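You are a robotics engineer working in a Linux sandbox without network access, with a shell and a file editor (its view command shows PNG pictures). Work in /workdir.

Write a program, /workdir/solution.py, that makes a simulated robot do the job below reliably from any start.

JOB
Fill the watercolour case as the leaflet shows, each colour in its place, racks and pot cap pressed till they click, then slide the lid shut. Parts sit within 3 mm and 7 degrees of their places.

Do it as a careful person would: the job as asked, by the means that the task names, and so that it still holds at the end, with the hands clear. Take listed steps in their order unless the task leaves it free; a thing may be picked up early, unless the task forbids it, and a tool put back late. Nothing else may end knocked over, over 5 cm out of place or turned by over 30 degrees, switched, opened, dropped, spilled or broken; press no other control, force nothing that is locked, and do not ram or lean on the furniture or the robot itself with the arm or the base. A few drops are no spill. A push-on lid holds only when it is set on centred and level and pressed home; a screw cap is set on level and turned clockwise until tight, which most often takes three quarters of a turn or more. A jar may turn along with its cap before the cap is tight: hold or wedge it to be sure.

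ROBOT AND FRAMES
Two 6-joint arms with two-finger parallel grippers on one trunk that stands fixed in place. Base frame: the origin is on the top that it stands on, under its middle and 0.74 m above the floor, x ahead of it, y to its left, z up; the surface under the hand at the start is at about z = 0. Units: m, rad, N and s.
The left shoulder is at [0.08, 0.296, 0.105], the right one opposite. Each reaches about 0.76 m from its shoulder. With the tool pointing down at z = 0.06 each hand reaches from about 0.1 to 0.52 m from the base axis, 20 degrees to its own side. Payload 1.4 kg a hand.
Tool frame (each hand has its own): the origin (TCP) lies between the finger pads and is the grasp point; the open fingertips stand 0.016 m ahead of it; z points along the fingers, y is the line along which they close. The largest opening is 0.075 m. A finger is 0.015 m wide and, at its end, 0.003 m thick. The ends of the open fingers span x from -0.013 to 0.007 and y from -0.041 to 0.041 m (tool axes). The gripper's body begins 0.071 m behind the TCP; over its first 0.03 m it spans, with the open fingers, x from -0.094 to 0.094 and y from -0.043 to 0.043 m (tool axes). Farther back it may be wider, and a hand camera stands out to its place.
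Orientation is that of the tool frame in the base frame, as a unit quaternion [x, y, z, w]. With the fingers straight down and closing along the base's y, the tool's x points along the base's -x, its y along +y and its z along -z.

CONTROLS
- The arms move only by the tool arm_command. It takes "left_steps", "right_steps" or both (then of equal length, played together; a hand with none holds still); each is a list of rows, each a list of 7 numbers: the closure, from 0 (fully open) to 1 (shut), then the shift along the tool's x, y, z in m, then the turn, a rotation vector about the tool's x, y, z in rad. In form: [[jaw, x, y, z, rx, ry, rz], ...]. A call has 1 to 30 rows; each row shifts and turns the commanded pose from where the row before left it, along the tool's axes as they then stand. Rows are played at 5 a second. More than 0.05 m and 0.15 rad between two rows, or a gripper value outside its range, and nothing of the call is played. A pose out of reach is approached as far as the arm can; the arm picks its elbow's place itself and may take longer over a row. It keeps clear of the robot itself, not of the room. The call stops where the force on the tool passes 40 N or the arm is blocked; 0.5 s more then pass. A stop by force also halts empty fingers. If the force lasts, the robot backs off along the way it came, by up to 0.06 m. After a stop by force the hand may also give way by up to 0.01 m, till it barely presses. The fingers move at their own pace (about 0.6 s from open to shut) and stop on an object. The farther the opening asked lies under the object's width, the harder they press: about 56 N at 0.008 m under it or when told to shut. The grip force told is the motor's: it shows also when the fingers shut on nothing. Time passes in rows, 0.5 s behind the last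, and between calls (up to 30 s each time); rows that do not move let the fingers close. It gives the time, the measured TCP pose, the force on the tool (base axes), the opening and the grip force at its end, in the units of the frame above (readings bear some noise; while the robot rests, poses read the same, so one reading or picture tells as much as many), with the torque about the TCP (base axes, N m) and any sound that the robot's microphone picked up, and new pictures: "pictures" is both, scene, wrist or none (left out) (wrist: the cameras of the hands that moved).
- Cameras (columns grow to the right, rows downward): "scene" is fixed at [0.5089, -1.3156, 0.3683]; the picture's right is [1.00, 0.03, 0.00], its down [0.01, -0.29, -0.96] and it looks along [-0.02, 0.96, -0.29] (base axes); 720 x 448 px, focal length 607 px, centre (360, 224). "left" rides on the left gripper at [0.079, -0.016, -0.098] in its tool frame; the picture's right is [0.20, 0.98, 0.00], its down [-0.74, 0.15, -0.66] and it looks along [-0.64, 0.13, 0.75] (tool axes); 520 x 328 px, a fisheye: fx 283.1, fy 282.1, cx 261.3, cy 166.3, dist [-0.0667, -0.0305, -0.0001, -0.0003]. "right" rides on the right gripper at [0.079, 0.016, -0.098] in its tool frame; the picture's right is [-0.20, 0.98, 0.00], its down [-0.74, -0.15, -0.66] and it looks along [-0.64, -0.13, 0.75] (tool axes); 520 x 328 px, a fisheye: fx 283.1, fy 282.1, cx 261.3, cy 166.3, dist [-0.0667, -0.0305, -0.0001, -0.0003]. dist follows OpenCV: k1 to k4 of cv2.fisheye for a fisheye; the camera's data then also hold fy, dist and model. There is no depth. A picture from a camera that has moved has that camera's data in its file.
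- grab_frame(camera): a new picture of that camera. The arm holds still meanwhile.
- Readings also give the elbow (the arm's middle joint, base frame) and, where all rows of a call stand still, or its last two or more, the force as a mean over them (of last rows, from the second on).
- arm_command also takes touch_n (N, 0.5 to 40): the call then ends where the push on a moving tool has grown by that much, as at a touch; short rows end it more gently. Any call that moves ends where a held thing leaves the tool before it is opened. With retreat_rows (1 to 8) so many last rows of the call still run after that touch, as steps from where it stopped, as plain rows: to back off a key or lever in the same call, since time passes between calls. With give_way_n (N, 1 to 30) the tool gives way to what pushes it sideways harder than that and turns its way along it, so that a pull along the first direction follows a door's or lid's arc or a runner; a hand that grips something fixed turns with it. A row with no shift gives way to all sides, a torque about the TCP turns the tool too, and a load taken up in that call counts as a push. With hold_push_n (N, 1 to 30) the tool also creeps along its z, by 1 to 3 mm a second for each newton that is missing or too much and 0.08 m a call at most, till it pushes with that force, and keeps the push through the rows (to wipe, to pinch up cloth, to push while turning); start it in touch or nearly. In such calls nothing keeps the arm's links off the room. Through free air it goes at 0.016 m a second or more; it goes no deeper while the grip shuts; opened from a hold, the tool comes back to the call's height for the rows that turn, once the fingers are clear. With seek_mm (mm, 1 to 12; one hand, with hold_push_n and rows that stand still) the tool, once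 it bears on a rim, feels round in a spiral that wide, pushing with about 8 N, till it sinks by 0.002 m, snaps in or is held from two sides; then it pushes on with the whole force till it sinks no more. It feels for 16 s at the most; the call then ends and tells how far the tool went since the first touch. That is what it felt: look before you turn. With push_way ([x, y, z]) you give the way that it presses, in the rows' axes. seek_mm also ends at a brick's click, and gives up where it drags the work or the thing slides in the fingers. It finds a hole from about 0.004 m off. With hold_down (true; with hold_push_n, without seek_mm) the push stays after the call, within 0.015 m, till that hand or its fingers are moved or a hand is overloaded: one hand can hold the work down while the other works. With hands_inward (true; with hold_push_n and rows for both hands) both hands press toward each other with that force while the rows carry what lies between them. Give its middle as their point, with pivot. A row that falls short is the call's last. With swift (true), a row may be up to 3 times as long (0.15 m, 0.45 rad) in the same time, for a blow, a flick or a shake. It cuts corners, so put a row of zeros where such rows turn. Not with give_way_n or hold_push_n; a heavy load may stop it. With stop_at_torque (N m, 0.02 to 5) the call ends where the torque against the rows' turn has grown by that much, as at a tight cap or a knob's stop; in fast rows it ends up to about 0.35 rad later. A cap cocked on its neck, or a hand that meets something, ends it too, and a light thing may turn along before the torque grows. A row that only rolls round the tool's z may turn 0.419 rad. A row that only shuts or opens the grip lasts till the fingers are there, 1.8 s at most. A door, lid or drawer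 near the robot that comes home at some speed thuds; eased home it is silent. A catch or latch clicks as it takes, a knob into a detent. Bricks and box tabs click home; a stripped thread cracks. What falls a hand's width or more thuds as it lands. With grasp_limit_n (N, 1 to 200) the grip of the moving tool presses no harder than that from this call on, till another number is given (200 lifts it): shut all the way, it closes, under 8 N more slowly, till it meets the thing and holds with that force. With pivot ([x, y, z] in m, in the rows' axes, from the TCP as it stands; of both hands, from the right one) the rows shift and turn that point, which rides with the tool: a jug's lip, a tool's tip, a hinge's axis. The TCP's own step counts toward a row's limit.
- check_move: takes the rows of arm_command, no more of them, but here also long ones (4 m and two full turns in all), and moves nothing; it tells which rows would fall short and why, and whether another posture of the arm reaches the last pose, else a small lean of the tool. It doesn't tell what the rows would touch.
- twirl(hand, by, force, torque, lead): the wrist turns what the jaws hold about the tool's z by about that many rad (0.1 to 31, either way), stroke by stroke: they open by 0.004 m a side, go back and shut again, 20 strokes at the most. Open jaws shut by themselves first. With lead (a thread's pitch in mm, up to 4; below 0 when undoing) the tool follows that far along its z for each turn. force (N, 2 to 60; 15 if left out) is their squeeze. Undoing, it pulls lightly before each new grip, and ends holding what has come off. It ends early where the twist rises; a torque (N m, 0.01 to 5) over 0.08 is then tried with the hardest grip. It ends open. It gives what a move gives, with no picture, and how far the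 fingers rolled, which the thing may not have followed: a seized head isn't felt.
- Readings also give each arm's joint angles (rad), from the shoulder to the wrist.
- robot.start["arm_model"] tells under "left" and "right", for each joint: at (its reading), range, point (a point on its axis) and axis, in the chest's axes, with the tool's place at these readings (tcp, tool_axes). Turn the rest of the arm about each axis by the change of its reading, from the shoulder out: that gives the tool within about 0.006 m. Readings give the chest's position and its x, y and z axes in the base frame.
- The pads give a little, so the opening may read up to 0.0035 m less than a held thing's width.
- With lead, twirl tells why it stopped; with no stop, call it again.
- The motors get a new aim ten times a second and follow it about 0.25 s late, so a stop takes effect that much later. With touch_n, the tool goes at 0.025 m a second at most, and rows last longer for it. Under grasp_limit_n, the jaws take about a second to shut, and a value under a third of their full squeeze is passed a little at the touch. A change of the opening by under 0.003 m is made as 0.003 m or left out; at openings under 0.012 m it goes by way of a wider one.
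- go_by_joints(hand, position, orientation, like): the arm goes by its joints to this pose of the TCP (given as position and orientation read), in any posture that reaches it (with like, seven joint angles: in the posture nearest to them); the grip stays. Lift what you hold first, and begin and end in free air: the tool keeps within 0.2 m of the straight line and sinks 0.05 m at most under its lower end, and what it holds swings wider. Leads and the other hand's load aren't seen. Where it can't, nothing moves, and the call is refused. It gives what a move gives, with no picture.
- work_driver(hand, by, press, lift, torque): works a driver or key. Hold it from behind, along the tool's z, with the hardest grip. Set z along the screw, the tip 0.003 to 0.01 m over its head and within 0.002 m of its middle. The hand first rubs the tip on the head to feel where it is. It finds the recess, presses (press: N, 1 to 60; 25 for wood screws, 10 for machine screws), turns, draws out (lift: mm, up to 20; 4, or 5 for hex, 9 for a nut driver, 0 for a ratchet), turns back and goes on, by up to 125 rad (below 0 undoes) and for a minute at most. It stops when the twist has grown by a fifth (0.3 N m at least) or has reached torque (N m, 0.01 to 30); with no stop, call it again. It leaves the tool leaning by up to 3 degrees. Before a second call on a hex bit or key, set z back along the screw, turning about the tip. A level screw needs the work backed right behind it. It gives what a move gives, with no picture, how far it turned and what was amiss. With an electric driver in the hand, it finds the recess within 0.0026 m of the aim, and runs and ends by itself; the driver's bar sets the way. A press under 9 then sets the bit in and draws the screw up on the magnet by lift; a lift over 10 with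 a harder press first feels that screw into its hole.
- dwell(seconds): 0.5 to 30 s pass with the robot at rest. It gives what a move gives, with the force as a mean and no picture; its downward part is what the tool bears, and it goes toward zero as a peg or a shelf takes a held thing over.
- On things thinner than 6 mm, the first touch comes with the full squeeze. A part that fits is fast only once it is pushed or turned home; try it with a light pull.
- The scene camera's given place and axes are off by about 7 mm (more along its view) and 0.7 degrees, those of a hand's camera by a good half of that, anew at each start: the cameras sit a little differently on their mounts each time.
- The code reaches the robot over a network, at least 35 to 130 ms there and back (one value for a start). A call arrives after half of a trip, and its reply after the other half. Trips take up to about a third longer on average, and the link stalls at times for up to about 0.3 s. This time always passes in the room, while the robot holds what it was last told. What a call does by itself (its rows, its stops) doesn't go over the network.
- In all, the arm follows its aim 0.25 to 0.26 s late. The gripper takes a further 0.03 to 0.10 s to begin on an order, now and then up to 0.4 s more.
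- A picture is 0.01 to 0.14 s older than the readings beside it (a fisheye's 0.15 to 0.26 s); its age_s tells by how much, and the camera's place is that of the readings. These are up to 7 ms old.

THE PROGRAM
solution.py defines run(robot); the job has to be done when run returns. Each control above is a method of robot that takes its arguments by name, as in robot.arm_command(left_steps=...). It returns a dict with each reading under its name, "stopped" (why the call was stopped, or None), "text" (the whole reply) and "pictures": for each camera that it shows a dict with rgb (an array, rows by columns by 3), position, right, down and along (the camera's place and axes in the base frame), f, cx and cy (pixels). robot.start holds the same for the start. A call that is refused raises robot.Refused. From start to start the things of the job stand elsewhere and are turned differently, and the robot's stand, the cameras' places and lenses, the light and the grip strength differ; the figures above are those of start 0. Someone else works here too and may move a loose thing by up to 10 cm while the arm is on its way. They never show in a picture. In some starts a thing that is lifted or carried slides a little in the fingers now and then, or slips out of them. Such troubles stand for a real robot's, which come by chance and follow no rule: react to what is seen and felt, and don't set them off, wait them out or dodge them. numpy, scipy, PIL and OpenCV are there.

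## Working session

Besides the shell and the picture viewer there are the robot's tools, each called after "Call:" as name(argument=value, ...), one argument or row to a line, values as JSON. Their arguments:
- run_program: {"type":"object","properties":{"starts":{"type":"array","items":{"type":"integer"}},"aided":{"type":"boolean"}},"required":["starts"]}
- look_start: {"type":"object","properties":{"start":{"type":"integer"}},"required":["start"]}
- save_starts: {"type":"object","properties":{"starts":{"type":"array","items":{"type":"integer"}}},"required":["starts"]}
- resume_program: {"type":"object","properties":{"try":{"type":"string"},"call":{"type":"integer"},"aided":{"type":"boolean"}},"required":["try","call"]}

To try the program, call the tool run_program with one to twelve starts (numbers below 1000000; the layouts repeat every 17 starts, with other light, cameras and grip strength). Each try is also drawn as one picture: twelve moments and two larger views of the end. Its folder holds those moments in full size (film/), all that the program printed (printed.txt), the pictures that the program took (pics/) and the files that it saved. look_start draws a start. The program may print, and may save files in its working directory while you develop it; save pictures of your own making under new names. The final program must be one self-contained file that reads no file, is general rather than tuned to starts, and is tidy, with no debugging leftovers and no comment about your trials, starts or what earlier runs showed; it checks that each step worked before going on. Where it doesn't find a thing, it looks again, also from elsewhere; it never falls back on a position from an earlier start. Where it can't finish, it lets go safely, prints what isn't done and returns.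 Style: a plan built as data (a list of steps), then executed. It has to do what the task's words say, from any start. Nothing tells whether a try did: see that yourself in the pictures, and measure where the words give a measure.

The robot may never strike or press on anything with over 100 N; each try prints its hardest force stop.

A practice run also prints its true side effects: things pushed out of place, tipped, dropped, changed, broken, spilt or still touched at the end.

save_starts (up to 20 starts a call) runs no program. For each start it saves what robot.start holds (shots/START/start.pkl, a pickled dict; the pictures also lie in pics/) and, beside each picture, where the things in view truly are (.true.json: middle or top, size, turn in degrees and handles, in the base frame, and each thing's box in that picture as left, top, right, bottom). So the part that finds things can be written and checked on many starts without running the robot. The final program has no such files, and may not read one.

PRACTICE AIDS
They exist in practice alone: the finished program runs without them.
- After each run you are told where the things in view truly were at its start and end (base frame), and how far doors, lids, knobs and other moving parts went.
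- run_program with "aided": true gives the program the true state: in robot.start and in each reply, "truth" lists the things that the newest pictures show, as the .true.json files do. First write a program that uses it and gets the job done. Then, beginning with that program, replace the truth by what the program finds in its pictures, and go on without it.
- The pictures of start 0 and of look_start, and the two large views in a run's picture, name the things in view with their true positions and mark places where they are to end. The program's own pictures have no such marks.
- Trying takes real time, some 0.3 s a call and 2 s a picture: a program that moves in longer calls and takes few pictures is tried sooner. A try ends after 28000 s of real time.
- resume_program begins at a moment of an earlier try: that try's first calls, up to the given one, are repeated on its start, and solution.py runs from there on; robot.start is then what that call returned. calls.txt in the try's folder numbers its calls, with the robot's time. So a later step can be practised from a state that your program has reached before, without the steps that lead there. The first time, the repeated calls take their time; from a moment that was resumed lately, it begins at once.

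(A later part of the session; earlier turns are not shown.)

```bash
cd /workdir && cat src/l_worker.py src/m_plan.py
```

```text
# ---------------------------------------------------------------- the steps of the job

NUDGE_HEIGHT = 0.030
# For a part in its seat: the least share of its edges that show, and how far beside and over the seat it may seem, in mm.
SEATED = {"pan": (0.4, 2, 3.2), "rack": (0.65, 1.5, 2.5), "well": (0.75, 1.6, 2.5), "pot": (0.5, 1.6, 2.5),
          "cap": (0.4, 2.2, 4), "brush": (0.3, 5, 8)}


@dataclass
class Step:
    name: str
    action: object          # the Worker's method that does the step
    kind: Kind = None
    way: object = None      # the Worker's method that leads the part in
    seat: tuple = None      # in the case, in mm
    rim: float = 0.0        # how far over the seat the edge lies that the part has to pass, in mm
    colour: str = None

    @property
    def T(self):
        return pose(MM * np.array(self.seat))


def entries(step):
    """The ways to lead a pan into its seat with one corner first, each as poses in the case, and their worth.

    The tilted part comes down beside its place till it touches, sweeps level till its low corner
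    meets the seat's corner, and sinks. The last pose is the one that the corner then has.
    """
    half, dip = step.kind.half, min(step.rim + 0.3, 3.8)
    ways, worths = [], []
    for x, y, offset in zip(*combinations((1, -1), (1, -1), (-7.5, -5, -2.5))):
        corner, side = half * (x, y, 0), unit(np.array([x, y, 0]))
        drop = 0.54 * MM * dip * np.cross(UP, corner / half ** 2)
        stations = ((offset, 22, 1), (offset, 4, 1), (offset, -dip - 2, 1), (2, -dip - 2, 1), (7, -dip - 3.5, 1),
                    (5.5, -dip - 5.5, 1), (1, -dip - 5, 0), (0, -dip, 1))
        ways.append([step.T @ pose(corner + MM * (a * side + (step.rim + z) * UP)) @ rot(lean * drop) @ pose(-corner)
                     for a, z, lean in stations])
        worths.append(-0.0008 * offset)
    return np.array(ways), np.array(worths)


class Worker(Handler):
    def __init__(self, robot):
        super().__init__(robot)
        self.done = {}      # by the name of each step that is done, the part that it seated
        self.due = 0        # how many clicks should have been heard
        self.misfits = []   # the steps whose part seemed to sit well and yet didn't click

    @property
    def clicks(self):
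        return sum(arm.clicks for arm in self.arms)

    def look_over(self, step):
        self.survey()

    def part_for(self, step):
        """The loose part that a step needs; a pan whose paint doesn't show will do till that is seen."""
        for last_look in (False, True):
            parts = [part for part in self.room.parts if part.kind is step.kind and part.seat is None and part.colour in (step.colour, None)]
            if parts:
                return min(parts, key=lambda part: (part.colour != step.colour, norm(part.middle - (self.room.case.T @ step.T)[:3, 3])))
            if last_look:
                raise Trouble(f"the {step.name} was not found")
            self.search()

    def install(self, step):
        """Bring a part to its seat, by way of drags and regrasps where needed."""
        room = self.room
        self.press_home()
        for _ in range(12):
            part, seat, fitters = self.part_for(step), None, self.hands
            if part.colour == step.colour:
                if part.kind is LID_KIND:
                    fitters = self.make_room(room.boards[1].drags > 0 or remoteness(room, self.hands, LID_KIND, part.T) > AWKWARD)
                    if not fitters:
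                        raise Trouble("there is no room for the lid")
                elif step.name not in self.misfits and (seat := self.seat_under(part, step)) is not None:
                    return self.fix(part, seat)
                seat = room.case.T @ step.T
            move = first_move(room, self.hands, part, seat, fitters)
            if (move is None or move.cost > AWKWARD) and self.bring_nearer(part):
                continue
            if move is None:
                raise Trouble(f"the {step.name} is out of reach")
            note("==", step.name, move.arm.name, move.last, "cost %.1f r %.2f" % (move.cost, norm(part.middle - move.arm.root * (1, 1, 0))),
                 "tilt %.0f>%.0f" % (tilt_of(move.start @ move.grasp.T @ DOWN) / DEG, tilt_of(move.end @ move.grasp.shut @ DOWN) / DEG),
                 "w %.0f c %.1f" % (move.grasp.width / MM, move.grasp.cost))
            if not self.approach(part, move):
                continue
            self.take(part, move)
            if move.last:
                return self.insert(move.arm, step, inv(seat) @ move.end)
            if move.grasp.by_rim:
                self.put_away(move.arm)
            else:
                self.put(part, move)
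        raise Trouble(f"the {step.name} could not be brought home")

    def seat_under(self, part, step):
        """Of a step's equal seats, the one that a part was found in; None if it lies elsewhere."""
        kind, found = part.kind, inv(self.room.case.T) @ part.T
        seat = min(step.T @ kind.symmetry, key=lambda seat: norm(between(seat, found)[3:]))
        outside = box_distance(apply(inv(seat) @ found, kind.rim) - kind.middle, -kind.half, kind.half).max()
        return seat if norm(between(seat, found)[3:]) < 0.3 and outside < MM * SEATED[kind.name][2] else None

    def fix(self, part, seat):
        part.seat = seat
        self.room.put_case(self.room.case.T)
        self.due += part.kind in CLICKING_KINDS
        return part

    def insert(self, arm, step, equal):
        """Lead a held part into its seat, turned by one of its symmetries, and look from more sides till it is seen to sit there."""
        room, part = self.room, arm.held
        step.way(self, arm, step, equal, self.go(arm, hover(room.case.T @ step.T @ equal @ inv(arm.hold))))
        views = [self.draw_back(arm)]
        if part.kind is LID_KIND:
            return part
        for _ in range(3):
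            views += filter(None, [self.look_round(arm, part.middle, views)])
            if self.sits(part.kind, step.T @ equal, self.aligned(views)):
                return self.fix(part, step.T @ equal)
        room.parts.remove(part)
        raise Trouble(f"the {step.name} is not to be seen in its seat")

    def sits(self, kind, seat, views):
        """Whether aligned views show a part in a seat: from each side its top must seem to lie where it should."""
        wanted, (least, beside, over) = self.room.case.T @ seat, SEATED[kind.name]
        rows, shifts, scores = [np.diag([0.3, 0.3, 0.1])], [np.zeros(3)], []
        for view in views:
            found = fit(view, kind.upper_wire, wanted, (0.003, 0.003, 0.0002, 0.005, 0.005, 0.03), (10, 7, 4, 3, 2),
                        paint_at(view, kind, wanted), hidden=self.room.behind_walls)
            if found.count >= 12:
                ray = apply(wanted, kind.middle + kind.half * UP) - view.eye
                rows.append(found.score * np.c_[np.eye(2), -ray[:2] / ray[2]])
                shifts.append(found.score * (found.T - wanted)[:2, 3])
                scores.append(found.score)
        off = np.linalg.lstsq(np.vstack(rows), np.concatenate(shifts), rcond=None)[0] / MM
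        note("SITS", kind.name, np.round(scores, 2).tolist(), off, truth(kind.name, apply(seat, kind.middle) / MM))
        return len(scores) > 0 and np.mean(scores) > least and norm(off[:2]) < beside and off[2] < over

    def seated_off(self, arm, step, equal, case):
        """By a picture, the nudge from a seat to the held part."""
        view = self.room.look(arm)
        self.spot_held(arm, view)
        with suppress(Trouble):
            case = self.spot_case(view, 0.003)
        off = between(np.eye(4), inv(case @ step.T) @ view.tool @ arm.hold @ inv(equal))
        note("OFF", off, arm.force, truth(step.kind.name, np.array(step.seat) + step.kind.middle / MM))
        return off

    def corner_in(self, arm, step, equal, view):
        """Draw a rack's low corner over the floor till it catches in the corner of its shallow recess, and lay the rack flat."""
        y = -np.sign(step.seat[1])
        for x in (1, -1) * 3:
            self.spot_held(arm, view)
            case = self.spot_case(view)
            seat, corner = case @ step.T, step.kind.half * (x, y, 0)

            def lead(station, lean, *forces, **options):
                """Bring the corner to a station, in mm toward the recess's corner, with forces that way."""
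                T = pose(corner + MM * np.multiply(station, (x, y, 1))) @ rot(lean * DEG * np.array([-8 * y, 4 * x, 0])) @ pose(-corner)
                arm.glide(seat @ T @ equal @ inv(arm.hold), point=apply(arm.hold @ inv(equal), corner),
                          forces=np.multiply(forces or [NO_FORCE], (x, y, 1)) @ seat[:3, :3].T, **options)

            lead((-5, -7, 24), 1, still=0)
            lead((-5, -7, 6), 1, still=0)
            lead((-5, -7, 0), 1, NO_FORCE, (0, 0, -1), pace=0.003)
            lead((1, -6, 0), 1, (0.85, 0, -1), pace=0.002, still=0)
            lead((1, 1, 0), 1, (0.85, 0.85, -1), pace=0.002)
            lead((0.5, 0.5, 0), 0, (0.25, 0.25, -1.4), pace=0.004, still=2)
            if np.abs(self.seated_off(arm, step, equal, case)[:2]).max() < 0.0013:
                return self.let_go(arm, arm.grasp.width + 0.011)
            view = self.draw_back(arm)
        raise Trouble(f"the {step.name} would not go in")

    def tilt_in(self, arm, step, equal, view):
        """Lead a pan into its cell with one corner first."""
        room, part, tried = self.room, arm.held, np.zeros(12)
        for attempt in range(4):
            self.spot_held(arm, view)
            case = self.spot_case(view)
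            ways, worths = entries(step)
            ways = case @ ways @ equal @ inv(arm.hold)
            load = np.c_[apply(arm.hold, part.kind.rim), np.zeros(len(part.kind.rim))]
            boxes = [box for box in room.boxes([part]) if (box[0][2, 3] + MM * box[2][2]) > MM * (step.seat[2] + step.rim + 1.5)]
            q = inverse(arm.root, ways)
            gaps = [room.clearance(arm, q[:, [0, 1, 2, -1]], arm.gap, None, boxes).min(1) + 0.002,
                    room.low_gap(placed(ways[:, :3], load), boxes).min(1) - 0.0015]
            gaps = np.where(arm.slack(q).min(1) > 0.01, np.min(gaps, 0), -1)
            best = (np.minimum(gaps, 0.004) + 0.1 * gaps + worths - 0.0015 * tried).argmax()
            note("ways", best, "%.1f" % (gaps[best] / MM))
            if gaps[best] < -0.002:
                break
            way = ways[best, :-1]
            tried[best - best % 3:][:3] += 1
            arm.glide(*way[:2], still=0)
            arm.glide(way[2], pace=0.006)
            arm.glide(*shift(z=between(way[2], arm.tool)[2] + 0.0003) @ way[3:5], pace=0.005)
            arm.glide(*way[5:], pace=0.008, still=2)
            off = self.seated_off(arm, step, equal, case)
            if norm(off[:2]) < 0.002 and off[2] < 0.004 + 0.001 * attempt:
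                return self.let_go(arm, arm.grasp.width + 0.011)
            view = self.draw_back(arm)
        raise Trouble(f"the {step.name} would not go in")

    def nudge_in(self, arm, step, equal, view):
        """Set a round part down a little beside its seat, where it tips in, and sweep it home with one finger."""
        room, opening = self.room, arm.grasp.width + 0.008
        self.spot_held(arm, view)
        case = self.spot_case(view)
        tool = case @ step.T @ equal @ arm.grasp.shut
        bottom = tool @ arm.hold
        lowest = np.r_[bottom[:2, 3], apply(bottom, step.kind.rim)[:, 2].min()]
        down = pose(apply(case @ step.T, MM * step.rim * UP) - lowest) @ tool
        level_with = shift(z=apply(case, NUDGE_HEIGHT * UP)[2] - apply(down, TIP)[:, 2].min()) @ down
        sweeps = np.array([[pose(a * sign * tool[:3, 1]) @ T for a, T in ((-0.003, down), (-0.003, level_with), (0.0085, level_with))]
                           for sign in (1, -1)])
        boxes = room.boxes([arm.held] + [part for part in room.parts if part.kind is POT_KIND and step.kind is CAP_KIND])
        gaps = room.clearance(arm, inverse(arm.root, sweeps), opening, None, boxes).min(1)
        note("sweeps", gaps / MM)
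        down, start, end = sweeps[gaps.argmax()]
        arm.glide(hover(down, 0.025), shift(z=0.008) @ down, shift(z=-0.003) @ down, pace=0.008, still=2)
        note("down", between(down, arm.tool), truth(step.kind.name, np.array(step.seat) + step.kind.middle / MM))
        self.let_go(arm, opening)
        note("open", truth(step.kind.name, np.array(step.seat) + step.kind.middle / MM))
        arm.glide(start, end, shift(z=0.003) @ level_with, pace=0.005)

    def lay_in(self, arm, step, equal, view):
        """Lower the brush past the end wall, line it up in its forks, push it up to that wall and lay it down."""
        forks = MM * np.array([[-69, 0, 0], [68, 0, 0]])
        self.spot_held(arm, view)
        seat = self.spot_case(view) @ step.T

        def tools(*stations):
            return [seat @ shift(MM * x, 0, MM * z) @ equal @ inv(arm.hold) for x, z in stations]

        arm.glide(*tools((10, 33), (10, 15)), still=2)
        for attempt in range(8):
            seat = self.spot_case(self.room.look(arm)) @ step.T
            arm.glide(*tools((6, 12), (3, 7), (0, 3)), pace=0.006, still=2)
            off = apply(inv(seat) @ arm.tool @ arm.hold @ inv(equal), forks) - forks
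            note("lay", off.ravel() / MM, truth("brush", step.seat), arm.force)
            if np.abs(off[:, 1]).max() < 0.0015 + 0.0002 * attempt:
                break
            arm.glide(shift(z=0.01) @ arm.tool, still=2)
        else:
            raise Trouble("the brush would not line up with its forks")
        arm.glide(*tools((-12, 3), (-11, 0)), pace=0.006)
        self.let_go(arm, arm.grasp.width + 0.008)

    def press(self, part):
        """Press on a seated part with the shut fingers, harder and harder, till it clicks."""
        room, options, clicks = self.room, [], self.clicks
        point = apply(part.T, MM * np.array([CELL_PITCH / 2 * (part.kind is RACK_KIND), 0, 0]))
        point[2] = room.support(point[None], 0.004)[0]
        for arm in self.hands:
            tools = pose(point) @ rot_z(heading(point - arm.root)) @ SLANTS
            tools = tools @ pose(-fingertip(tools))
            costs = tool_costs(room, arm, shift(z=0.003) @ tools, 0, room.furniture())
            options.append((costs.min() + 0.5 * (arm is not self.busy), arm, inv(room.case.T) @ tools[costs.argmin()]))
        _, arm, touch = min(options, key=lambda option: option[0])
        arm.opening = 0
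        touch = self.spot_case(self.go(arm, hover(room.case.T @ touch))) @ touch
        arm.glide(hover(touch, 0.012), shift(z=-0.001) @ touch)
        for force in (6, 12, 17, 22, 28):
            if self.clicks <= clicks:
                arm.push(-force * UP, pace=0.01, still=2)
                note("press", force, between(touch, arm.tool), arm.force, arm.reply.get("heard"))
        arm.push(NO_FORCE, pace=0.01)
        arm.glide(hover(touch), still=2)
        note("PRESSED", truth(part.kind.name, apply(part.seat, part.kind.middle) / MM))

    def press_home(self):
        """Press the racks and the cap, the nearest first, while a click is due; False if it doesn't come."""
        parts = [part for part in self.room.parts if part.kind in CLICKING_KINDS and part.seat is not None]
        for part in sorted(parts, key=lambda part: norm(part.middle - self.busy.tool[:3, 3])):
            if self.clicks < self.due:
                self.press(part)
        heard, self.due = self.clicks >= self.due, min(self.clicks, self.due)
        return heard

    def click(self, step):
        """Press the part that was put in last; without a click it has to be put in anew."""
        if not self.press_home():
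            name, part = self.done.popitem()
            part.seat = None
            self.misfits.append(name)
            raise Trouble("there was no click")

    def thread_in(self, arm, step, equal, view):
        """Feel one corner of the lid into its groove, swing the other in after it, and slide the lid half way."""
        room, lid = self.room, arm.held

        def tool_at(*station):
            return case @ lid_at(*station) @ inv(hold)

        def lead(*stations, forces=(NO_FORCE,), **options):
            """Lead the lid through stations with forces in the case's axes; gives where its corner is, as lid_at counts."""
            arm.glide(*(tool_at(*station) for station in stations), point=apply(hold, LID_CORNER), forces=forces @ case[:3, :3].T, **options)
            corner = apply(inv(case) @ arm.tool @ hold, LID_CORNER) / MM - GROOVE[0] * UP
            note("lead", np.array(stations[-1][:3]), corner, truth("lid"), arm.force)
            return corner

        for _ in range(4):
            self.spot_held(arm, view)
            case, hold = room.case.T, arm.hold @ inv(equal)
            arm.glide(hover(tool_at(20)), pace=0.025, still=2)
            case = self.spot_case(room.look(arm))
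            lead((116, LID[1], 22), pace=0.025, still=0)
            on_walls = lead((116, LID[1], 2, 0, 0, -2), forces=(NO_FORCE, -UP), pace=0.008, still=2)
            case = case @ shift(z=MM * (on_walls[2] + GROOVE[0] - CASE_HEIGHT))
            lead((116, LID[1], 18), (140, 56, 18, 8, 1))
            beside, bias = np.array([117, 60, 4.5, 8, 0.5]), np.zeros(5)
            for _ in range(4):
                miss = beside[:3] - lead(beside + bias + (4, -6, 6, 0, 0), beside + bias, pace=0.006)
                if np.abs(miss).max() < 1.2:
                    break
                bias[:3] += miss
            lead(bias + (117, 65, 4.5, 8, 0.5), forces=(NO_FORCE, (0, 1.5, 0)), pace=0.003)
            lead(bias + (117, 66, -2, 8, 0.5), forces=((0, 1.5, 0), (0, 1.5, -1.2)), pace=0.001)
            lead(bias + (117, 69, 0, 3, 0.5), forces=((0, 1.5, -1),), pace=0.002)
            lead(bias + (114, 69, 0, 0, 0.3), forces=((0, 1, -0.5),), pace=0.001)
            x, y, z = lead(bias + (104, 69, 0, -1, 0.3), forces=((0, 1, -0.5),), pace=0.001)
            if x < 112 and abs(z) < 3:
                stations = [(ahead, y - 1, z + 0.5) for ahead in range(80, -41, -20)]
                able = arm.slack(inverse(arm.root, np.array([hover(tool_at(*station)) for station in stations]))) > 0.03
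                x, y, z = lead(*stations[:max(1, np.cumprod(able).sum())], pace=0.01)
                rise = lead((x, y, z + 8), pace=0.004, still=2)[2] - lead((x, y, z - 2), pace=0.004, still=2)[2]
                note("RISE %.1f" % rise)
                if rise < 5:
                    lid.seat = lid_at(x) @ equal
                    return self.let_go(arm, arm.grasp.opening)
            lead((140, y - 2, z + 1), pace=0.008)
            view = self.draw_back(arm)
        raise Trouble("the lid would not enter its grooves")

    def shut(self, step):
        """Slide the lid along its grooves till a picture shows it home."""
        room = self.room
        lid = next(part for part in room.parts if part.kind is LID_KIND)
        for _ in range(5):
            room.put_case(room.case.T)
            view = self.look_round(self.busy, lid.middle, []) or room.look(self.busy)
            seen = inv(self.spot_case(view)) @ self.spot(lid, view)
            short = seen[0, 3] - LID_SHUT[0, 3]
            note("LID", between(LID_SHUT, seen), truth("lid"))
            if abs(seen[1, 3]) > 0.005:
                raise Trouble("the lid is not in its grooves")
            lid.seat = shift(short) @ LID_SHUT @ rot_z(np.round(yaw_of(seen) / np.pi) * np.pi)
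            if short < 0.0015:
                return lid
            room.put_case(room.case.T)
            path = shift(-np.linspace(0, short + 0.008, 3 + int(short / 0.012))) @ lid.seat
            end = inv(room.case.T) @ self.slide(lid, room.case.T @ path, 1.5)
            lid.seat[0, 3] = max(end[0, 3], LID_SHUT[0, 3])
            self.busy.glide(hover(self.busy.tool, 0.015), hover(self.busy.tool))
        raise Trouble("the lid would not shut")

    def tidy(self, step):
        """Slide the lid's board back to where it stood, if it was drawn up."""
        board = self.room.boards[1]
        while board.drags and np.abs(between(board.T, self.home) / (0.022, 0.022, 1, 1, 1, 0.25)).max() > 1:
            if board.drags > 9:
                raise Trouble("the board could not be put back")
            self.move_board(board, slide(board.T, self.home))

    def rest(self, step):
        for arm in sorted(self.hands, key=lambda arm: arm is not self.busy):
            self.room.travel(arm, self.room.parked(arm))

    def give_up(self):
        """Put down what is held, if need be on what lies under it, and take the hands away."""
        with suppress(Exception):
            self.recover(everywhere=False)
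        for arm in self.hands:
            if arm.held is not None:
                points = apply(arm.tool @ arm.hold, arm.held.kind.rim)
                with suppress(Exception):
                    arm.glide(shift(z=(self.room.support(points, 0) - points[:, 2]).max()) @ arm.tool, still=2)
                with suppress(Exception):
                    self.let_go(arm, arm.grasp.opening)
                    self.draw_back(arm)
        with suppress(Exception):
            self.rest(None)


# ---------------------------------------------------------------- the job, in the leaflet's order

PLAN = [
    Step("look over the bench", Worker.look_over),
    Step("warm rack", Worker.install, RACK_KIND, Worker.corner_in, (*RACK_SEATS[0], 11), 2),
    Step("click the warm rack", Worker.click),
    Step("cool rack", Worker.install, RACK_KIND, Worker.corner_in, (*RACK_SEATS[1], 11), 2),
    Step("click the cool rack", Worker.click),
    *(Step(f"{colour} pan", Worker.install, PAN_KIND, Worker.tilt_in,
           (RACK_SEATS[k // 5][0] + CELL_PITCH * (k % 5 - 2), RACK_SEATS[k // 5][1], 14), 7, colour)
      for k, colour in enumerate(PAINTS)),
    Step("inner well", Worker.install, WELL_KIND, Worker.nudge_in, (*WELL_SEATS[0], 12.4), 6),
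    Step("outer well", Worker.install, WELL_KIND, Worker.nudge_in, (*WELL_SEATS[1], 12.4), 6),
    Step("pot", Worker.install, POT_KIND, Worker.nudge_in, (*POT_SEAT, 12.4), 6),
    Step("pot cap", Worker.install, CAP_KIND, Worker.nudge_in, (*POT_SEAT, 29.4), 7),
    Step("click the pot cap", Worker.click),
    Step("brush", Worker.install, BRUSH_KIND, Worker.lay_in, (-41.3, 0, 31), 4),
    Step("lid", Worker.install, LID_KIND, Worker.thread_in, (CASE_LENGTH + LID[0], 0, CASE_HEIGHT)),
    Step("shut the lid", Worker.shut),
    Step("put the board back", Worker.tidy),
    Step("take the hands away", Worker.rest),
]
TRIES = 8


def work(worker):
    """Do the first step that isn't done, over and over, till none is left or one has failed too often."""
    failures, troubled = Counter(), False
    while (steps := [step for step in PLAN if step.name not in worker.done]) and failures[steps[0].name] < TRIES:
        step = steps[0]
        try:
            if troubled:
                worker.recover(everywhere=failures[step.name] % 3 == 2)
            note("STEP", step.name, None if troubled else checkpoint(worker, "s%d" % PLAN.index(step)))
            worker.done[step.name], troubled = step.action(worker, step), False
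        except Exception as trouble:
            note("EXC", "" if isinstance(trouble, Trouble) else traceback.format_exc(limit=-3))
            print(f"{step.name}: {trouble}")
            note("TROUBLE", step.name, trouble, checkpoint(worker, "t%d" % sum(failures.values())))
            failures[step.name] += 1
            troubled = True
    return steps


def run(robot):
    worker = Worker(robot)
    left = work(worker)
    if left:
        worker.give_up()
    print("Not done: " + ", ".join(step.name for step in left) if left else "The case is filled and shut.")
```

```bash
cd /workdir && sed -i 's/def insert(s,part,m,step): part.T=m.end; part.seat=inv(s.room.case.T)@m.end; m.arm.held=None; return part/def insert(s,arm,step,equal): part=arm.held; part.seat=s.seat_under(step)@equal if hasattr(s,"seat_under") else None; part.T=s.room.case.T@part.seat; arm.held=None; return part/' t52.py && cat t19.py && cat dev.py
```

```text
from dbg2 import *
KN={k.name:k for k in KINDS}
def getroom(s):
    bench,leaf,boards,case,parts,errs=pickle.load(open(f'room{s}.pkl','rb'));st=pickle.load(open(f'shots/{s}/start.pkl','rb'))
    arms=[Arm(Stub(st),n) for n in('left','right')];room=Room(arms,bench);room.leaflet,room.leaflet_doubt=leaf,(.005,.005)
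    room.boards=[Part(BOARD_KIND,b) for b in boards];room.case=Part(CASE_KIND,case);room.parts=[Part(KN[k],T,colour=c) for k,T,c in parts]
    for a,e in zip(arms,errs): a.errors=e;a.motor=FOLDED+(a.motor[0],0,0,0,0,0)
    return room,[a for a in arms if a.errors.any()]
ROW=list(PAINTS)
def seats(room):
    out=[];ps=lambda n:[p for p in room.parts if p.kind.name==n]
    out+=[(p,shift(*(MM*np.array((*r,11))))) for p,r in zip(ps('rack'),RACK_SEATS)]
    un=[c for c in ROW if not any(p.colour==c for p in room.parts)]
    for p in ps('pan'): p.colour=p.colour or un.pop()
    out+=[([p for p in ps('pan') if p.colour==c][0],shift(*(MM*np.array((-41.7+24*(i%5-2),26 if i<5 else -26,13))))) for i,c in enumerate(ROW)]
    out+=[(p,shift(*(MM*np.array((*r,12.4))))) for p,r in zip(ps('well'),WELL_SEATS)]
    out+=[(ps('pot')[0],shift(.083,.0278,.0124)),(ps('cap')[0],shift(.083,.0278,.0294)),(ps('brush')[0],shift(-.0413,0,.033)),(ps('lid')[0],shift(.004,0,.042))]
    return out
if __name__=='__main__':
  for s in map(int,sys.argv[1:]):
    room,arms=getroom(s);txt='';t0=time.time()
    for p,seat in seats(room):
        T=room.case.T@seat;chain='';r=min(norm(p.middle[:2]-a.root[:2]) for a in arms)
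        for k in range(4):
            m=first_move(room,arms,p,T,[q for q in room.parts if q.seat is not None and q.kind.name in('rack','pot')])
            if m is None: chain+='X';break
            tl=[np.arccos(-(P@m.grasp.T)[2,2])/DEG for P in(m.start,m.end)]
            chain+=m.arm.name[0]+'%d>%d'%tuple(np.round(tl))+('' if m.last else '(%.1f)'%m.cost);p.T=m.end
            if m.last: break
        p.T,p.seat=T,seat
        if 'X' in chain or len(chain)>22 or r<.13: txt+=' %s@%.2f:%s'%(p.colour or p.kind.name,r,chain)
    print(s,'%.0fs'%(time.time()-t0),txt)


# ================================================================ development harness
import pickle, io, glob as _glob, traceback, time as _time
np.set_printoptions(precision=1, suppress=True, linewidth=200)
QUIET = False
class Spy:
    def __init__(s, robot, count=0):
        s.robot, s.count, s.log, s.start, s.Refused, s.views = robot, count, [], robot.start, robot.Refused, []
    def __getattr__(s, name):
        def call(**k):
            s.count += 1
            r = getattr(s.robot, name)(**k)
            s.log.append((s.count, name, {a: b for a, b in k.items() if 'steps' not in a}, {a: b for a, b in r.items() if a != 'pictures'}))
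            extra = [l for l in r['text'].split('\n') if not l.startswith(('left_', 'right_', 'chest', 'clock')) and 'joints allow' not in l]
            if name != 'grab_frame' and extra: note('  >>', ' | '.join(extra)[:300])
            return r
        return call
SPY = None
LINES = []
def note(*items):
    def show(x):
        if isinstance(x, np.ndarray) and x.shape == (6,): return '[%.1f %.1f %.1f | %.1f %.1f %.1f]' % (*(x[:3] / MM), *(x[3:] / DEG))
        return str(x)
    line = ' '.join([str(SPY.count if SPY else '')] + [show(x) for x in items])
    LINES.append(line)
    if not QUIET: print(line)
def _shared():
    out = {n: v for n, v in globals().items() if isinstance(v, (type, Kind, type(note))) and getattr(v, '__module__', None) == note.__module__}
    out['SPY'] = SPY
    return out
def dump(obj, path):
    names = {id(v): n for n, v in _shared().items() if v is not None}
    class P(pickle.Pickler):
        def persistent_id(s, o): return names.get(id(o))
    with open(path, 'wb') as f: P(f).dump(obj)
def undump(path):
    class U(pickle.Unpickler):
        def persistent_load(s, n): return globals()[n]
    with open(path, 'rb') as f: return U(f).load()
def checkpoint(w, name):
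    dump((SPY.count, w), f'ck_{name}.pkl'); flush(); return name + ' %ds' % (_time.time() - T0)
T0 = _time.time()
def flush():
    open('notes.txt', 'w').write('\n'.join(LINES) + '\n')
_look = Room.look
def _spied_look(room, arm):
    v = _look(room, arm)
    if SPY is not None and room.case is not None:
        SPY.views.append(dict(call=SPY.count, rgb=cv2.imencode('.jpg', v.rgb, [1, 97, cv2.IMWRITE_JPEG_SAMPLING_FACTOR, cv2.IMWRITE_JPEG_SAMPLING_FACTOR_444])[1], T=v.T, tool=v.tool, gap=v.gap, arm=arm.name, blocked=np.packbits(v.blocked), gain=v.gain, focal=v.focal, centre=v.centre, dist=v.dist,
                              case=room.case.T, parts=[(p.kind.name, p.T, p.colour) for p in room.parts], hold=arm.hold, held=arm.held and arm.held.kind.name))
    return v
Room.look = _spied_look
Arm.force = property(lambda arm: np.array(arm.reply[arm.name + '_contact_force']))
_follow = Arm.follow
LAGS = []
def _spied_follow(arm, path, pace=0.04, still=1, forces=(0 * UP,), **k):
    q0 = arm.q
    _follow(arm, path, pace, still, forces, **k)
    if len(path): LAGS.append(dict(call=SPY.count, arm=arm.name, q0=q0, path=np.array(path), pace=pace, still=still, force=np.array(forces[-1]), aim=arm.aim, motor=arm.motor, q=arm.q, droop=arm.droop(arm.q), z=arm.tool[2, 3], friction=arm.friction(arm.q), rub=arm.rub))
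Arm.follow = _spied_follow
_final_run = run
def run(robot):
    global SPY
    SPY = Spy(robot)
    try:
        if RESUME:
            SPY.count, w = undump(_glob.glob('/workdir/runs/%s*/ck_%s.pkl' % RESUME)[0])
        else:
            w = Worker(SPY)
        experiment(w)
    except Exception:
        print(" | ".join(l.strip() for l in traceback.format_exc(limit=-4).split("\n")[1:] if "~" not in l and "^" not in l)[-600:])
    finally:
        pickle.dump(dict(log=SPY.log, views=SPY.views, lags=LAGS), open('log.pkl', 'wb')); open('notes.txt', 'w').write('\n'.join(LINES) + '\n')
def pick(w, name, colour=None, k=0):
    return [p for p in w.room.parts if p.kind.name == name and (colour is None or p.colour == colour)][k]
def truth(name, near=None):
    """the true place of a thing in the case's frame (mm), from the latest reply that lists both"""
    L = [e[3]['truth'] for e in SPY.log if e[3].get('truth')]
    if not L: return None
    cases = [t for l in L for t in l if t['name'] == 'watercolour case']
    if not cases: return None
    C = flat(*cases[-1]['centre'][:2], cases[-1]['yaw'] * DEG)
    out = [(apply(inv(C), np.array(t['centre'])) / MM, wrap(t['yaw'] - cases[-1]['yaw'], 180), t['tilt']) for t in L[-1] if name in t['name']]
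    if near is not None: out = sorted(out, key=lambda o: norm(o[0][:2] - np.array(near)[:2]))[:1]
    return ' '.join('T(%.1f %.1f %.1f y%d t%d)' % (*(o[0] - (0 if near is None else np.array(near))), o[1], o[2]) for o in out)
```

```bash
cd /workdir && sed -i 's/part.seat=s.seat_under(step)@equal if hasattr(s,"seat_under") else None;/part.seat=step.T@equal;/; s/    def spot_case(s,v): pass/    def spot_case(s,v): pass\n    def press_home(s): return True\n    def put_away(s,arm): s.put(arm.held,first_move(s.room,[arm],arm.held,None))/' t52.py && ./build.sh dev.py x20.py && (timeout 550 python3 t52.py 0 1 5 > o1.txt 2>&1 & timeout 550 python3 t52.py 10 12 16 > o2.txt 2>&1; wait; cat o1.txt o2.txt | cut -c1-220)
```

```text
0 60s 
   outer well 13s: Sc(17/17 t0 r0.26) Sb(11/11 t30 r0.55) r37>37(0.7)/l0 r0>0(0.0)
   lid 10s: r0.55 rem1.3 Sc(39/39 t30 r0.17) r29>30(0.5)/l0 r0>0(0.0) e0.0
   put the board back 0s: Sb(11/11 t30 r0.44)
1 78s 
   brown pan 11s: r46>0(1.1)/l0 r29>32(0.5)/l27 r0>0(0.0)
   outer well 19s: Sc(23/23 t0 r0.28) Sb(10/10 t22 r0.54) PINCH r51>0(4.4)/l0 r0>0(0.0)
   lid 12s: r0.61 rem2.4 Sc(37/37 t30 r0.19) r37>37(1.3)/l0 r0>0(0.0) e0.0
   put the board back 0s: Sb(11/11 t22 r0.45)
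5 62s 
   purple pan 3s: Dp(60,t0,g2.3) r0>0(0.0)/l0 r0>0(0.0)
   teal pan 0s: Dp(96,t14,g3.0) r0>0(0.0)
   outer well 19s: Sc(41/45 t14 r0.20) Sc(53/53 t0 r0.34) Sb(10/10 t30 r0.55) r44>45(1.1)/l0 r0>0(0.0)
   lid 6s: r0.57 rem1.6 r36>37(0.7)/l0 r0>0(0.0) e6.3
   put the board back 0s: Sb(10/10 t30 r0.46)
10 43s 
   teal pan 2s: Dp(72,t14,g2.6) r0>0(0.0)
   brown pan 0s: Dp(84,t14,g2.1) r0>0(0.0)
   pot 8s: PINCH r43>0(4.0)/l0 r0>0(0.0)
   pot cap 1s: Dc(96,t50,g2.5) r37>37(1.1)/l0 r0>0(0.5)
   lid 14s: r0.74 rem7.7 Sc(47/47 t14 r0.40) Sb(15/15 t22 r0.53) r40>42(2.0)/l2 r2>0(0.0) e0.0
   put the board back 0s: Sb(15/15 t22 r0.38)
12 73s 
   orange pan 10s: r18>29(0.2)/l0 r29>32(0.5)/l27 r0>0(0.0)
   red pan 0s: Dp(72,t29,g1.4) r0>0(0.6)
   pot 17s: Sc(17/17 t0 r0.27) Sb(12/12 t30 r0.55) PINCH r43>0(4.0)/l0 r0>0(0.0)
   lid 11s: r0.58 rem1.7 Sc(35/35 t30 r0.20) r36>37(0.7)/l0 r0>0(0.0) e0.0
   put the board back 0s: Sb(12/12 t30 r0.45)
16 68s 
   outer well 22s: Sc(42/45 t14 r0.35) Sc(5/5 t14 r0.44) Sb(14/14 t30 r0.56) PINCH r55>0(4.6)/l0 r7>7(0.0)
   lid 7s: r0.52 rem0.8 r22>22(0.4)/l0 r7>7(0.0) e0.0
   put the board back 0s: Sb(14/14 t30 r0.41)
```

```bash
cd /workdir && cat src/j_slides.py
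```

```text
# ---------------------------------------------------------------- dragging with a fingertip

SLANTS = np.array([rot_y(-pitch) @ rot_x(side) @ DOWN @ rot_z(roll) for pitch, side, roll in zip(*combinations(
    np.array([-60, -45, -30, -15, 0, 15, 30, 40, 50, 56, 62]) * DEG, np.array([0, -20, 20]) * DEG,
    np.array([0, -45, 45, -90, 90, -110, 110]) * DEG))])


def fingertip(tools):
    """The point of the shut fingers that touches first, in the tool frame."""
    corners = np.vstack([TIP + (0, side, 0) for side in (0.002, -0.002)])
    weights = np.exp(-(tools[..., 2, :3] @ corners.T) / 0.002)
    return weights @ corners / weights.sum(-1, keepdims=True)


@dataclass
class Drag:
    arm: Arm
    part: Part
    tool: np.ndarray        # as the fingertip touches
    way: np.ndarray
    gain: float


def dragged(part, points, ways):
    """Where a thing gets to when points of it are drawn along ways: it trails behind them."""
    levers = (points - part.middle)[..., :2]
    askew = wrap(heading(ways) - heading(levers))
    rate = norm(levers) / (norm(levers) ** 2 + (0.6 * norm(part.kind.half[:2])) ** 2)
    turn = askew - 2 * np.arctan(np.tan(askew / 2) * np.exp(-rate * norm(ways)))
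    return pose(points + ways) @ rot_z(turn) @ pose(-points) @ part.T


def remoteness(room, arms, kind, poses):
    """About how hard a part is to take at each pose: too far, askew out there or by the robot's foot."""
    middles, costs = apply(poses, kind.middle), []
    for arm in arms:
        out = (middles - arm.root)[..., :2]
        askew = np.sin(yaw_of(poses) - heading(out)) * (not kind.round)
        costs.append((np.maximum(norm(out) - 0.4, 0) / 0.15) ** 2 + 3 * ramp(norm(out), 0.5, 0.68) * askew ** 2)
    near = [box_distance((middles - arm.root)[..., :2], -FOOT[:2], FOOT[:2]) for arm in room.arms] + [norm(middles[..., :2]) - 0.06]
    return np.min(costs, 0) + 3 * ramp(np.min(near, 0), 0.1, 0)


def gains_at(room, part, poses, cost_of, boxes):
    """What is gained by drawing a thing to each of some poses, which lie in rows along the ways that lead to them."""
    gaps = room.plan_gap(np.concatenate([[part.T], poses.reshape(-1, 4, 4)]), part.kind.rim[:len(part.kind.rim) // 2:2], boxes)
    free = np.cumprod(gaps[1:].reshape(poses.shape[:-2]) > min(gaps[0] - 0.001, 0.004), -1) > 0
    room_gained = np.minimum(gaps[1:], 0.025).reshape(free.shape) - min(gaps[0], 0.025)
    return np.where(free, cost_of(part.T) - cost_of(poses) + 12 * room_gained, -np.inf)


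def fan(count):
    """Level ways in all directions, in so many steps each."""
    return apply(rot_z(np.arange(24) * np.pi / 12), np.outer(np.arange(1, count + 1), (0.012, 0, 0)))


def board_path(room, board, cost_of):
    """The straight, free way for a board that lowers the cost of its pose most; None if there is little to gain."""
    ways, boxes = fan(13), [(thing.T, *thing.kind.boxes[0]) for thing in (room.case, *room.boards) if thing is not board]
    gains = gains_at(room, board, pose(ways) @ board.T, cost_of, boxes) - 12 * norm(ways)
    best = np.unravel_index(gains.argmax(), gains.shape)
    return slide(board.T, pose(ways[best]) @ board.T) if gains[best] > 0.5 else None


def best_drag(room, arms, part, cost_of):
    """The drag of a part that lowers the cost of its pose most; None if there is none."""
    kind, underside = part.kind, apply(part.T, part.kind.corners)[:, 2].min()
    in_the_way = [(T, low, high) for T, low, high in room.boxes([part]) if T[2, 3] + MM * high[2] > underside + 0.002
                  and box_distance(apply(inv(T) @ part.T, kind.surface)[:, :2], MM * np.array(low[:2]), MM * np.array(high[:2])).min() > 0]
    spots = np.c_[(*combinations(*(around(max(half - 0.015, 0), 0.04) for half in kind.half[:2]), kind.middle[2] + kind.half[2]),)]
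    points, ways = apply(part.T, spots), fan(8)
    gains = gains_at(room, part, dragged(part, points[:, None, None], ways), cost_of, in_the_way)
    gains -= 2 * norm(ways) + 3 * norm(spots[:, None, None, :2])
    boxes = room.boxes([part]) + [(part.T, *box) for box in kind.boxes[1:]]

    @cache
    def touches(arm, spot):
        tools = rot_z(heading(points[spot] - arm.root)) @ SLANTS
        tools = pose(points[spot]) @ tools @ pose(-fingertip(tools))
        costs = tool_costs(room, arm, shift(z=0.003) @ tools, 0, boxes)
        return tools[np.isfinite(costs)], costs[np.isfinite(costs)]

    best = None
    for index in zip(*np.unravel_index(np.argsort(-gains, None), gains.shape)):
        if gains[index] < max(0.3, best.gain + 0.2 if best else 0):
            break
        for arm in arms:
            tools, costs = touches(arm, index[0])
            if len(tools):
                ends = pose(ways[index[1:]] * np.array([[0.5], [1]]) + 0.003 * UP)[:, None] @ tools
                costs = 0.1 * (costs + tool_costs(room, arm, ends, 0, boxes).max(0))
                if gains[index] - costs.min() > (best.gain if best else 0):
                    best = Drag(arm, part, tools[costs.argmin()], ways[index[1:]], gains[index] - costs.min())
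    return best


# ---------------------------------------------------------------- making room for the lid

CASE_RIM = loop(rectangle(CASE_LENGTH, CASE_WIDTH, 0), ANY, 12)[:, :3]
LID_SHUT = shift(MM * (LID[0] - INNER_LENGTH), 0, MM * GROOVE[0])
LID_CORNER = MM * np.array([-LID[0], LID[1], 0])


def lid_at(x, y=LID[1], z=0.0, yaw=0.0, roll=0.0, pitch=0.0):
    """The lid in the case's frame, by the leading corner on the warm side: mm, from the grooves' floor, and degrees."""
    return shift(MM * x, MM * y, MM * (GROOVE[0] + z)) @ rot_z(yaw * DEG) @ rot_y(pitch * DEG) @ rot_x(-roll * DEG) @ pose(-LID_CORNER)


def entry_costs(arm, poses):
    """How awkward it is to slide the lid in with the case at each pose; best is straight away from the arm's base."""
    out = (apply(poses, lid_at(CASE_LENGTH)[:3, 3]) - arm.root)[..., :2]
    askew = np.abs(wrap(heading(-out) - yaw_of(poses)))
    return np.interp(askew / DEG, (10, 35, 60, 90, 180), (0, 1.5, 4, 6, 7)) + ((norm(out) - 0.27) / 0.12) ** 2


def lid_fits(room, arm, case, spare):
    """Whether an arm can take the lid half way into the case at a pose with one grasp, and home with another."""
    grasps = [grasp for grasp in GRASPS["lid"] if not grasp.cost]
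    lids = case @ np.array([lid_at(x) for x in (CASE_LENGTH + 15, 0, -INNER_LENGTH - 10)])
    if room.plan_gap(lids[:1], CASE_RIM, [])[0] < 0.008 + 0.015 * spare:
        return False
    tools = (lids[:, None] @ LID_KIND.symmetry)[:, :, None] @ np.array([grasp.T for grasp in grasps])
    costs = tool_costs(room, arm, tools, 0.03, [])
    return np.min(costs[0] + costs[1] + [grasp.fitting for grasp in grasps]) < 4 - spare and costs[2].min() < 2.4 - 0.6 * spare


def slide(*poses):
    """Level poses in small steps through some others."""
    path = [poses[0]]
    for a, b in zip(poses, poses[1:]):
        step = between(a, b)
        path += [nudge(a, share * step) for share in np.linspace(0, 1, 2 + int(norm(step[:3]) / 0.012 + abs(step[5]) / 0.09))[1:]]


def case_path(room, cost_of, suits):
    """A free way for the case to the suitable place that costs least, the way included; None if there is no better one."""
    boxes = [(thing.T, *thing.kind.boxes[0]) for thing in room.boards + room.parts if thing.seat is None and not room.case.covers(thing)]
    start = inv(room.bench) @ room.case.T
    x, y, yaws = start[0, 3] + around(0.39, 0.015), start[1, 3] + around(0.6, 0.015), yaw_of(start) + np.arange(48) * 7.5 * DEG
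    places = room.bench @ flat(*combinations(x, y, yaws))
    grid = np.arange(len(places)).reshape(len(x), len(y), len(yaws))
    first, gaps = grid[len(x) // 2, len(y) // 2, 0], room.plan_gap(places, CASE_RIM, boxes)
    free = gaps > min(gaps[first] - 0.002, 0.005)
    pairs = [(grid[:-1], grid[1:]), (grid[:, :-1], grid[:, 1:]), (grid, np.roll(grid, 1, 2))]
    a, b = np.hstack([np.reshape(pair, (2, -1)) for pair in pairs])
    a, b = a[free[a] & free[b]], b[free[a] & free[b]]
    lengths = 0.045 * (1 + ramp(np.minimum(gaps[a], gaps[b]), 0.02, 0))
    efforts, before = dijkstra(csr_matrix((lengths, (a, b)), (grid.size,) * 2), False, first, True)
    goals = np.flatnonzero(np.isfinite(efforts) & ((gaps > 0.012) | (efforts == 0)))
    costs = cost_of(places[goals]) + efforts[goals] + 1.5 * (goals != first)
    goal = next((goal for spare in (1, 0) for goal in goals[np.argsort(costs)] if suits(places[goal], spare * (goal != first))), None)
    if goal is None or goal == first:
        return None
    note("case goal", "%.1f" % cost_of(places[[goal]])[0], between(room.bench, places[goal]))
    nodes, corners = [goal], [goal]
    while nodes[-1] != first:
        nodes.append(before[nodes[-1]])
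    for k, node in enumerate(nodes[2:], 2):
        if room.plan_gap(slide(places[corners[-1]], places[node]), CASE_RIM, boxes).min() < min(gaps[nodes].min(), 0.012) - 0.001:
            corners.append(nodes[k - 1])
    return slide(*places[[first] + corners[::-1]])
```

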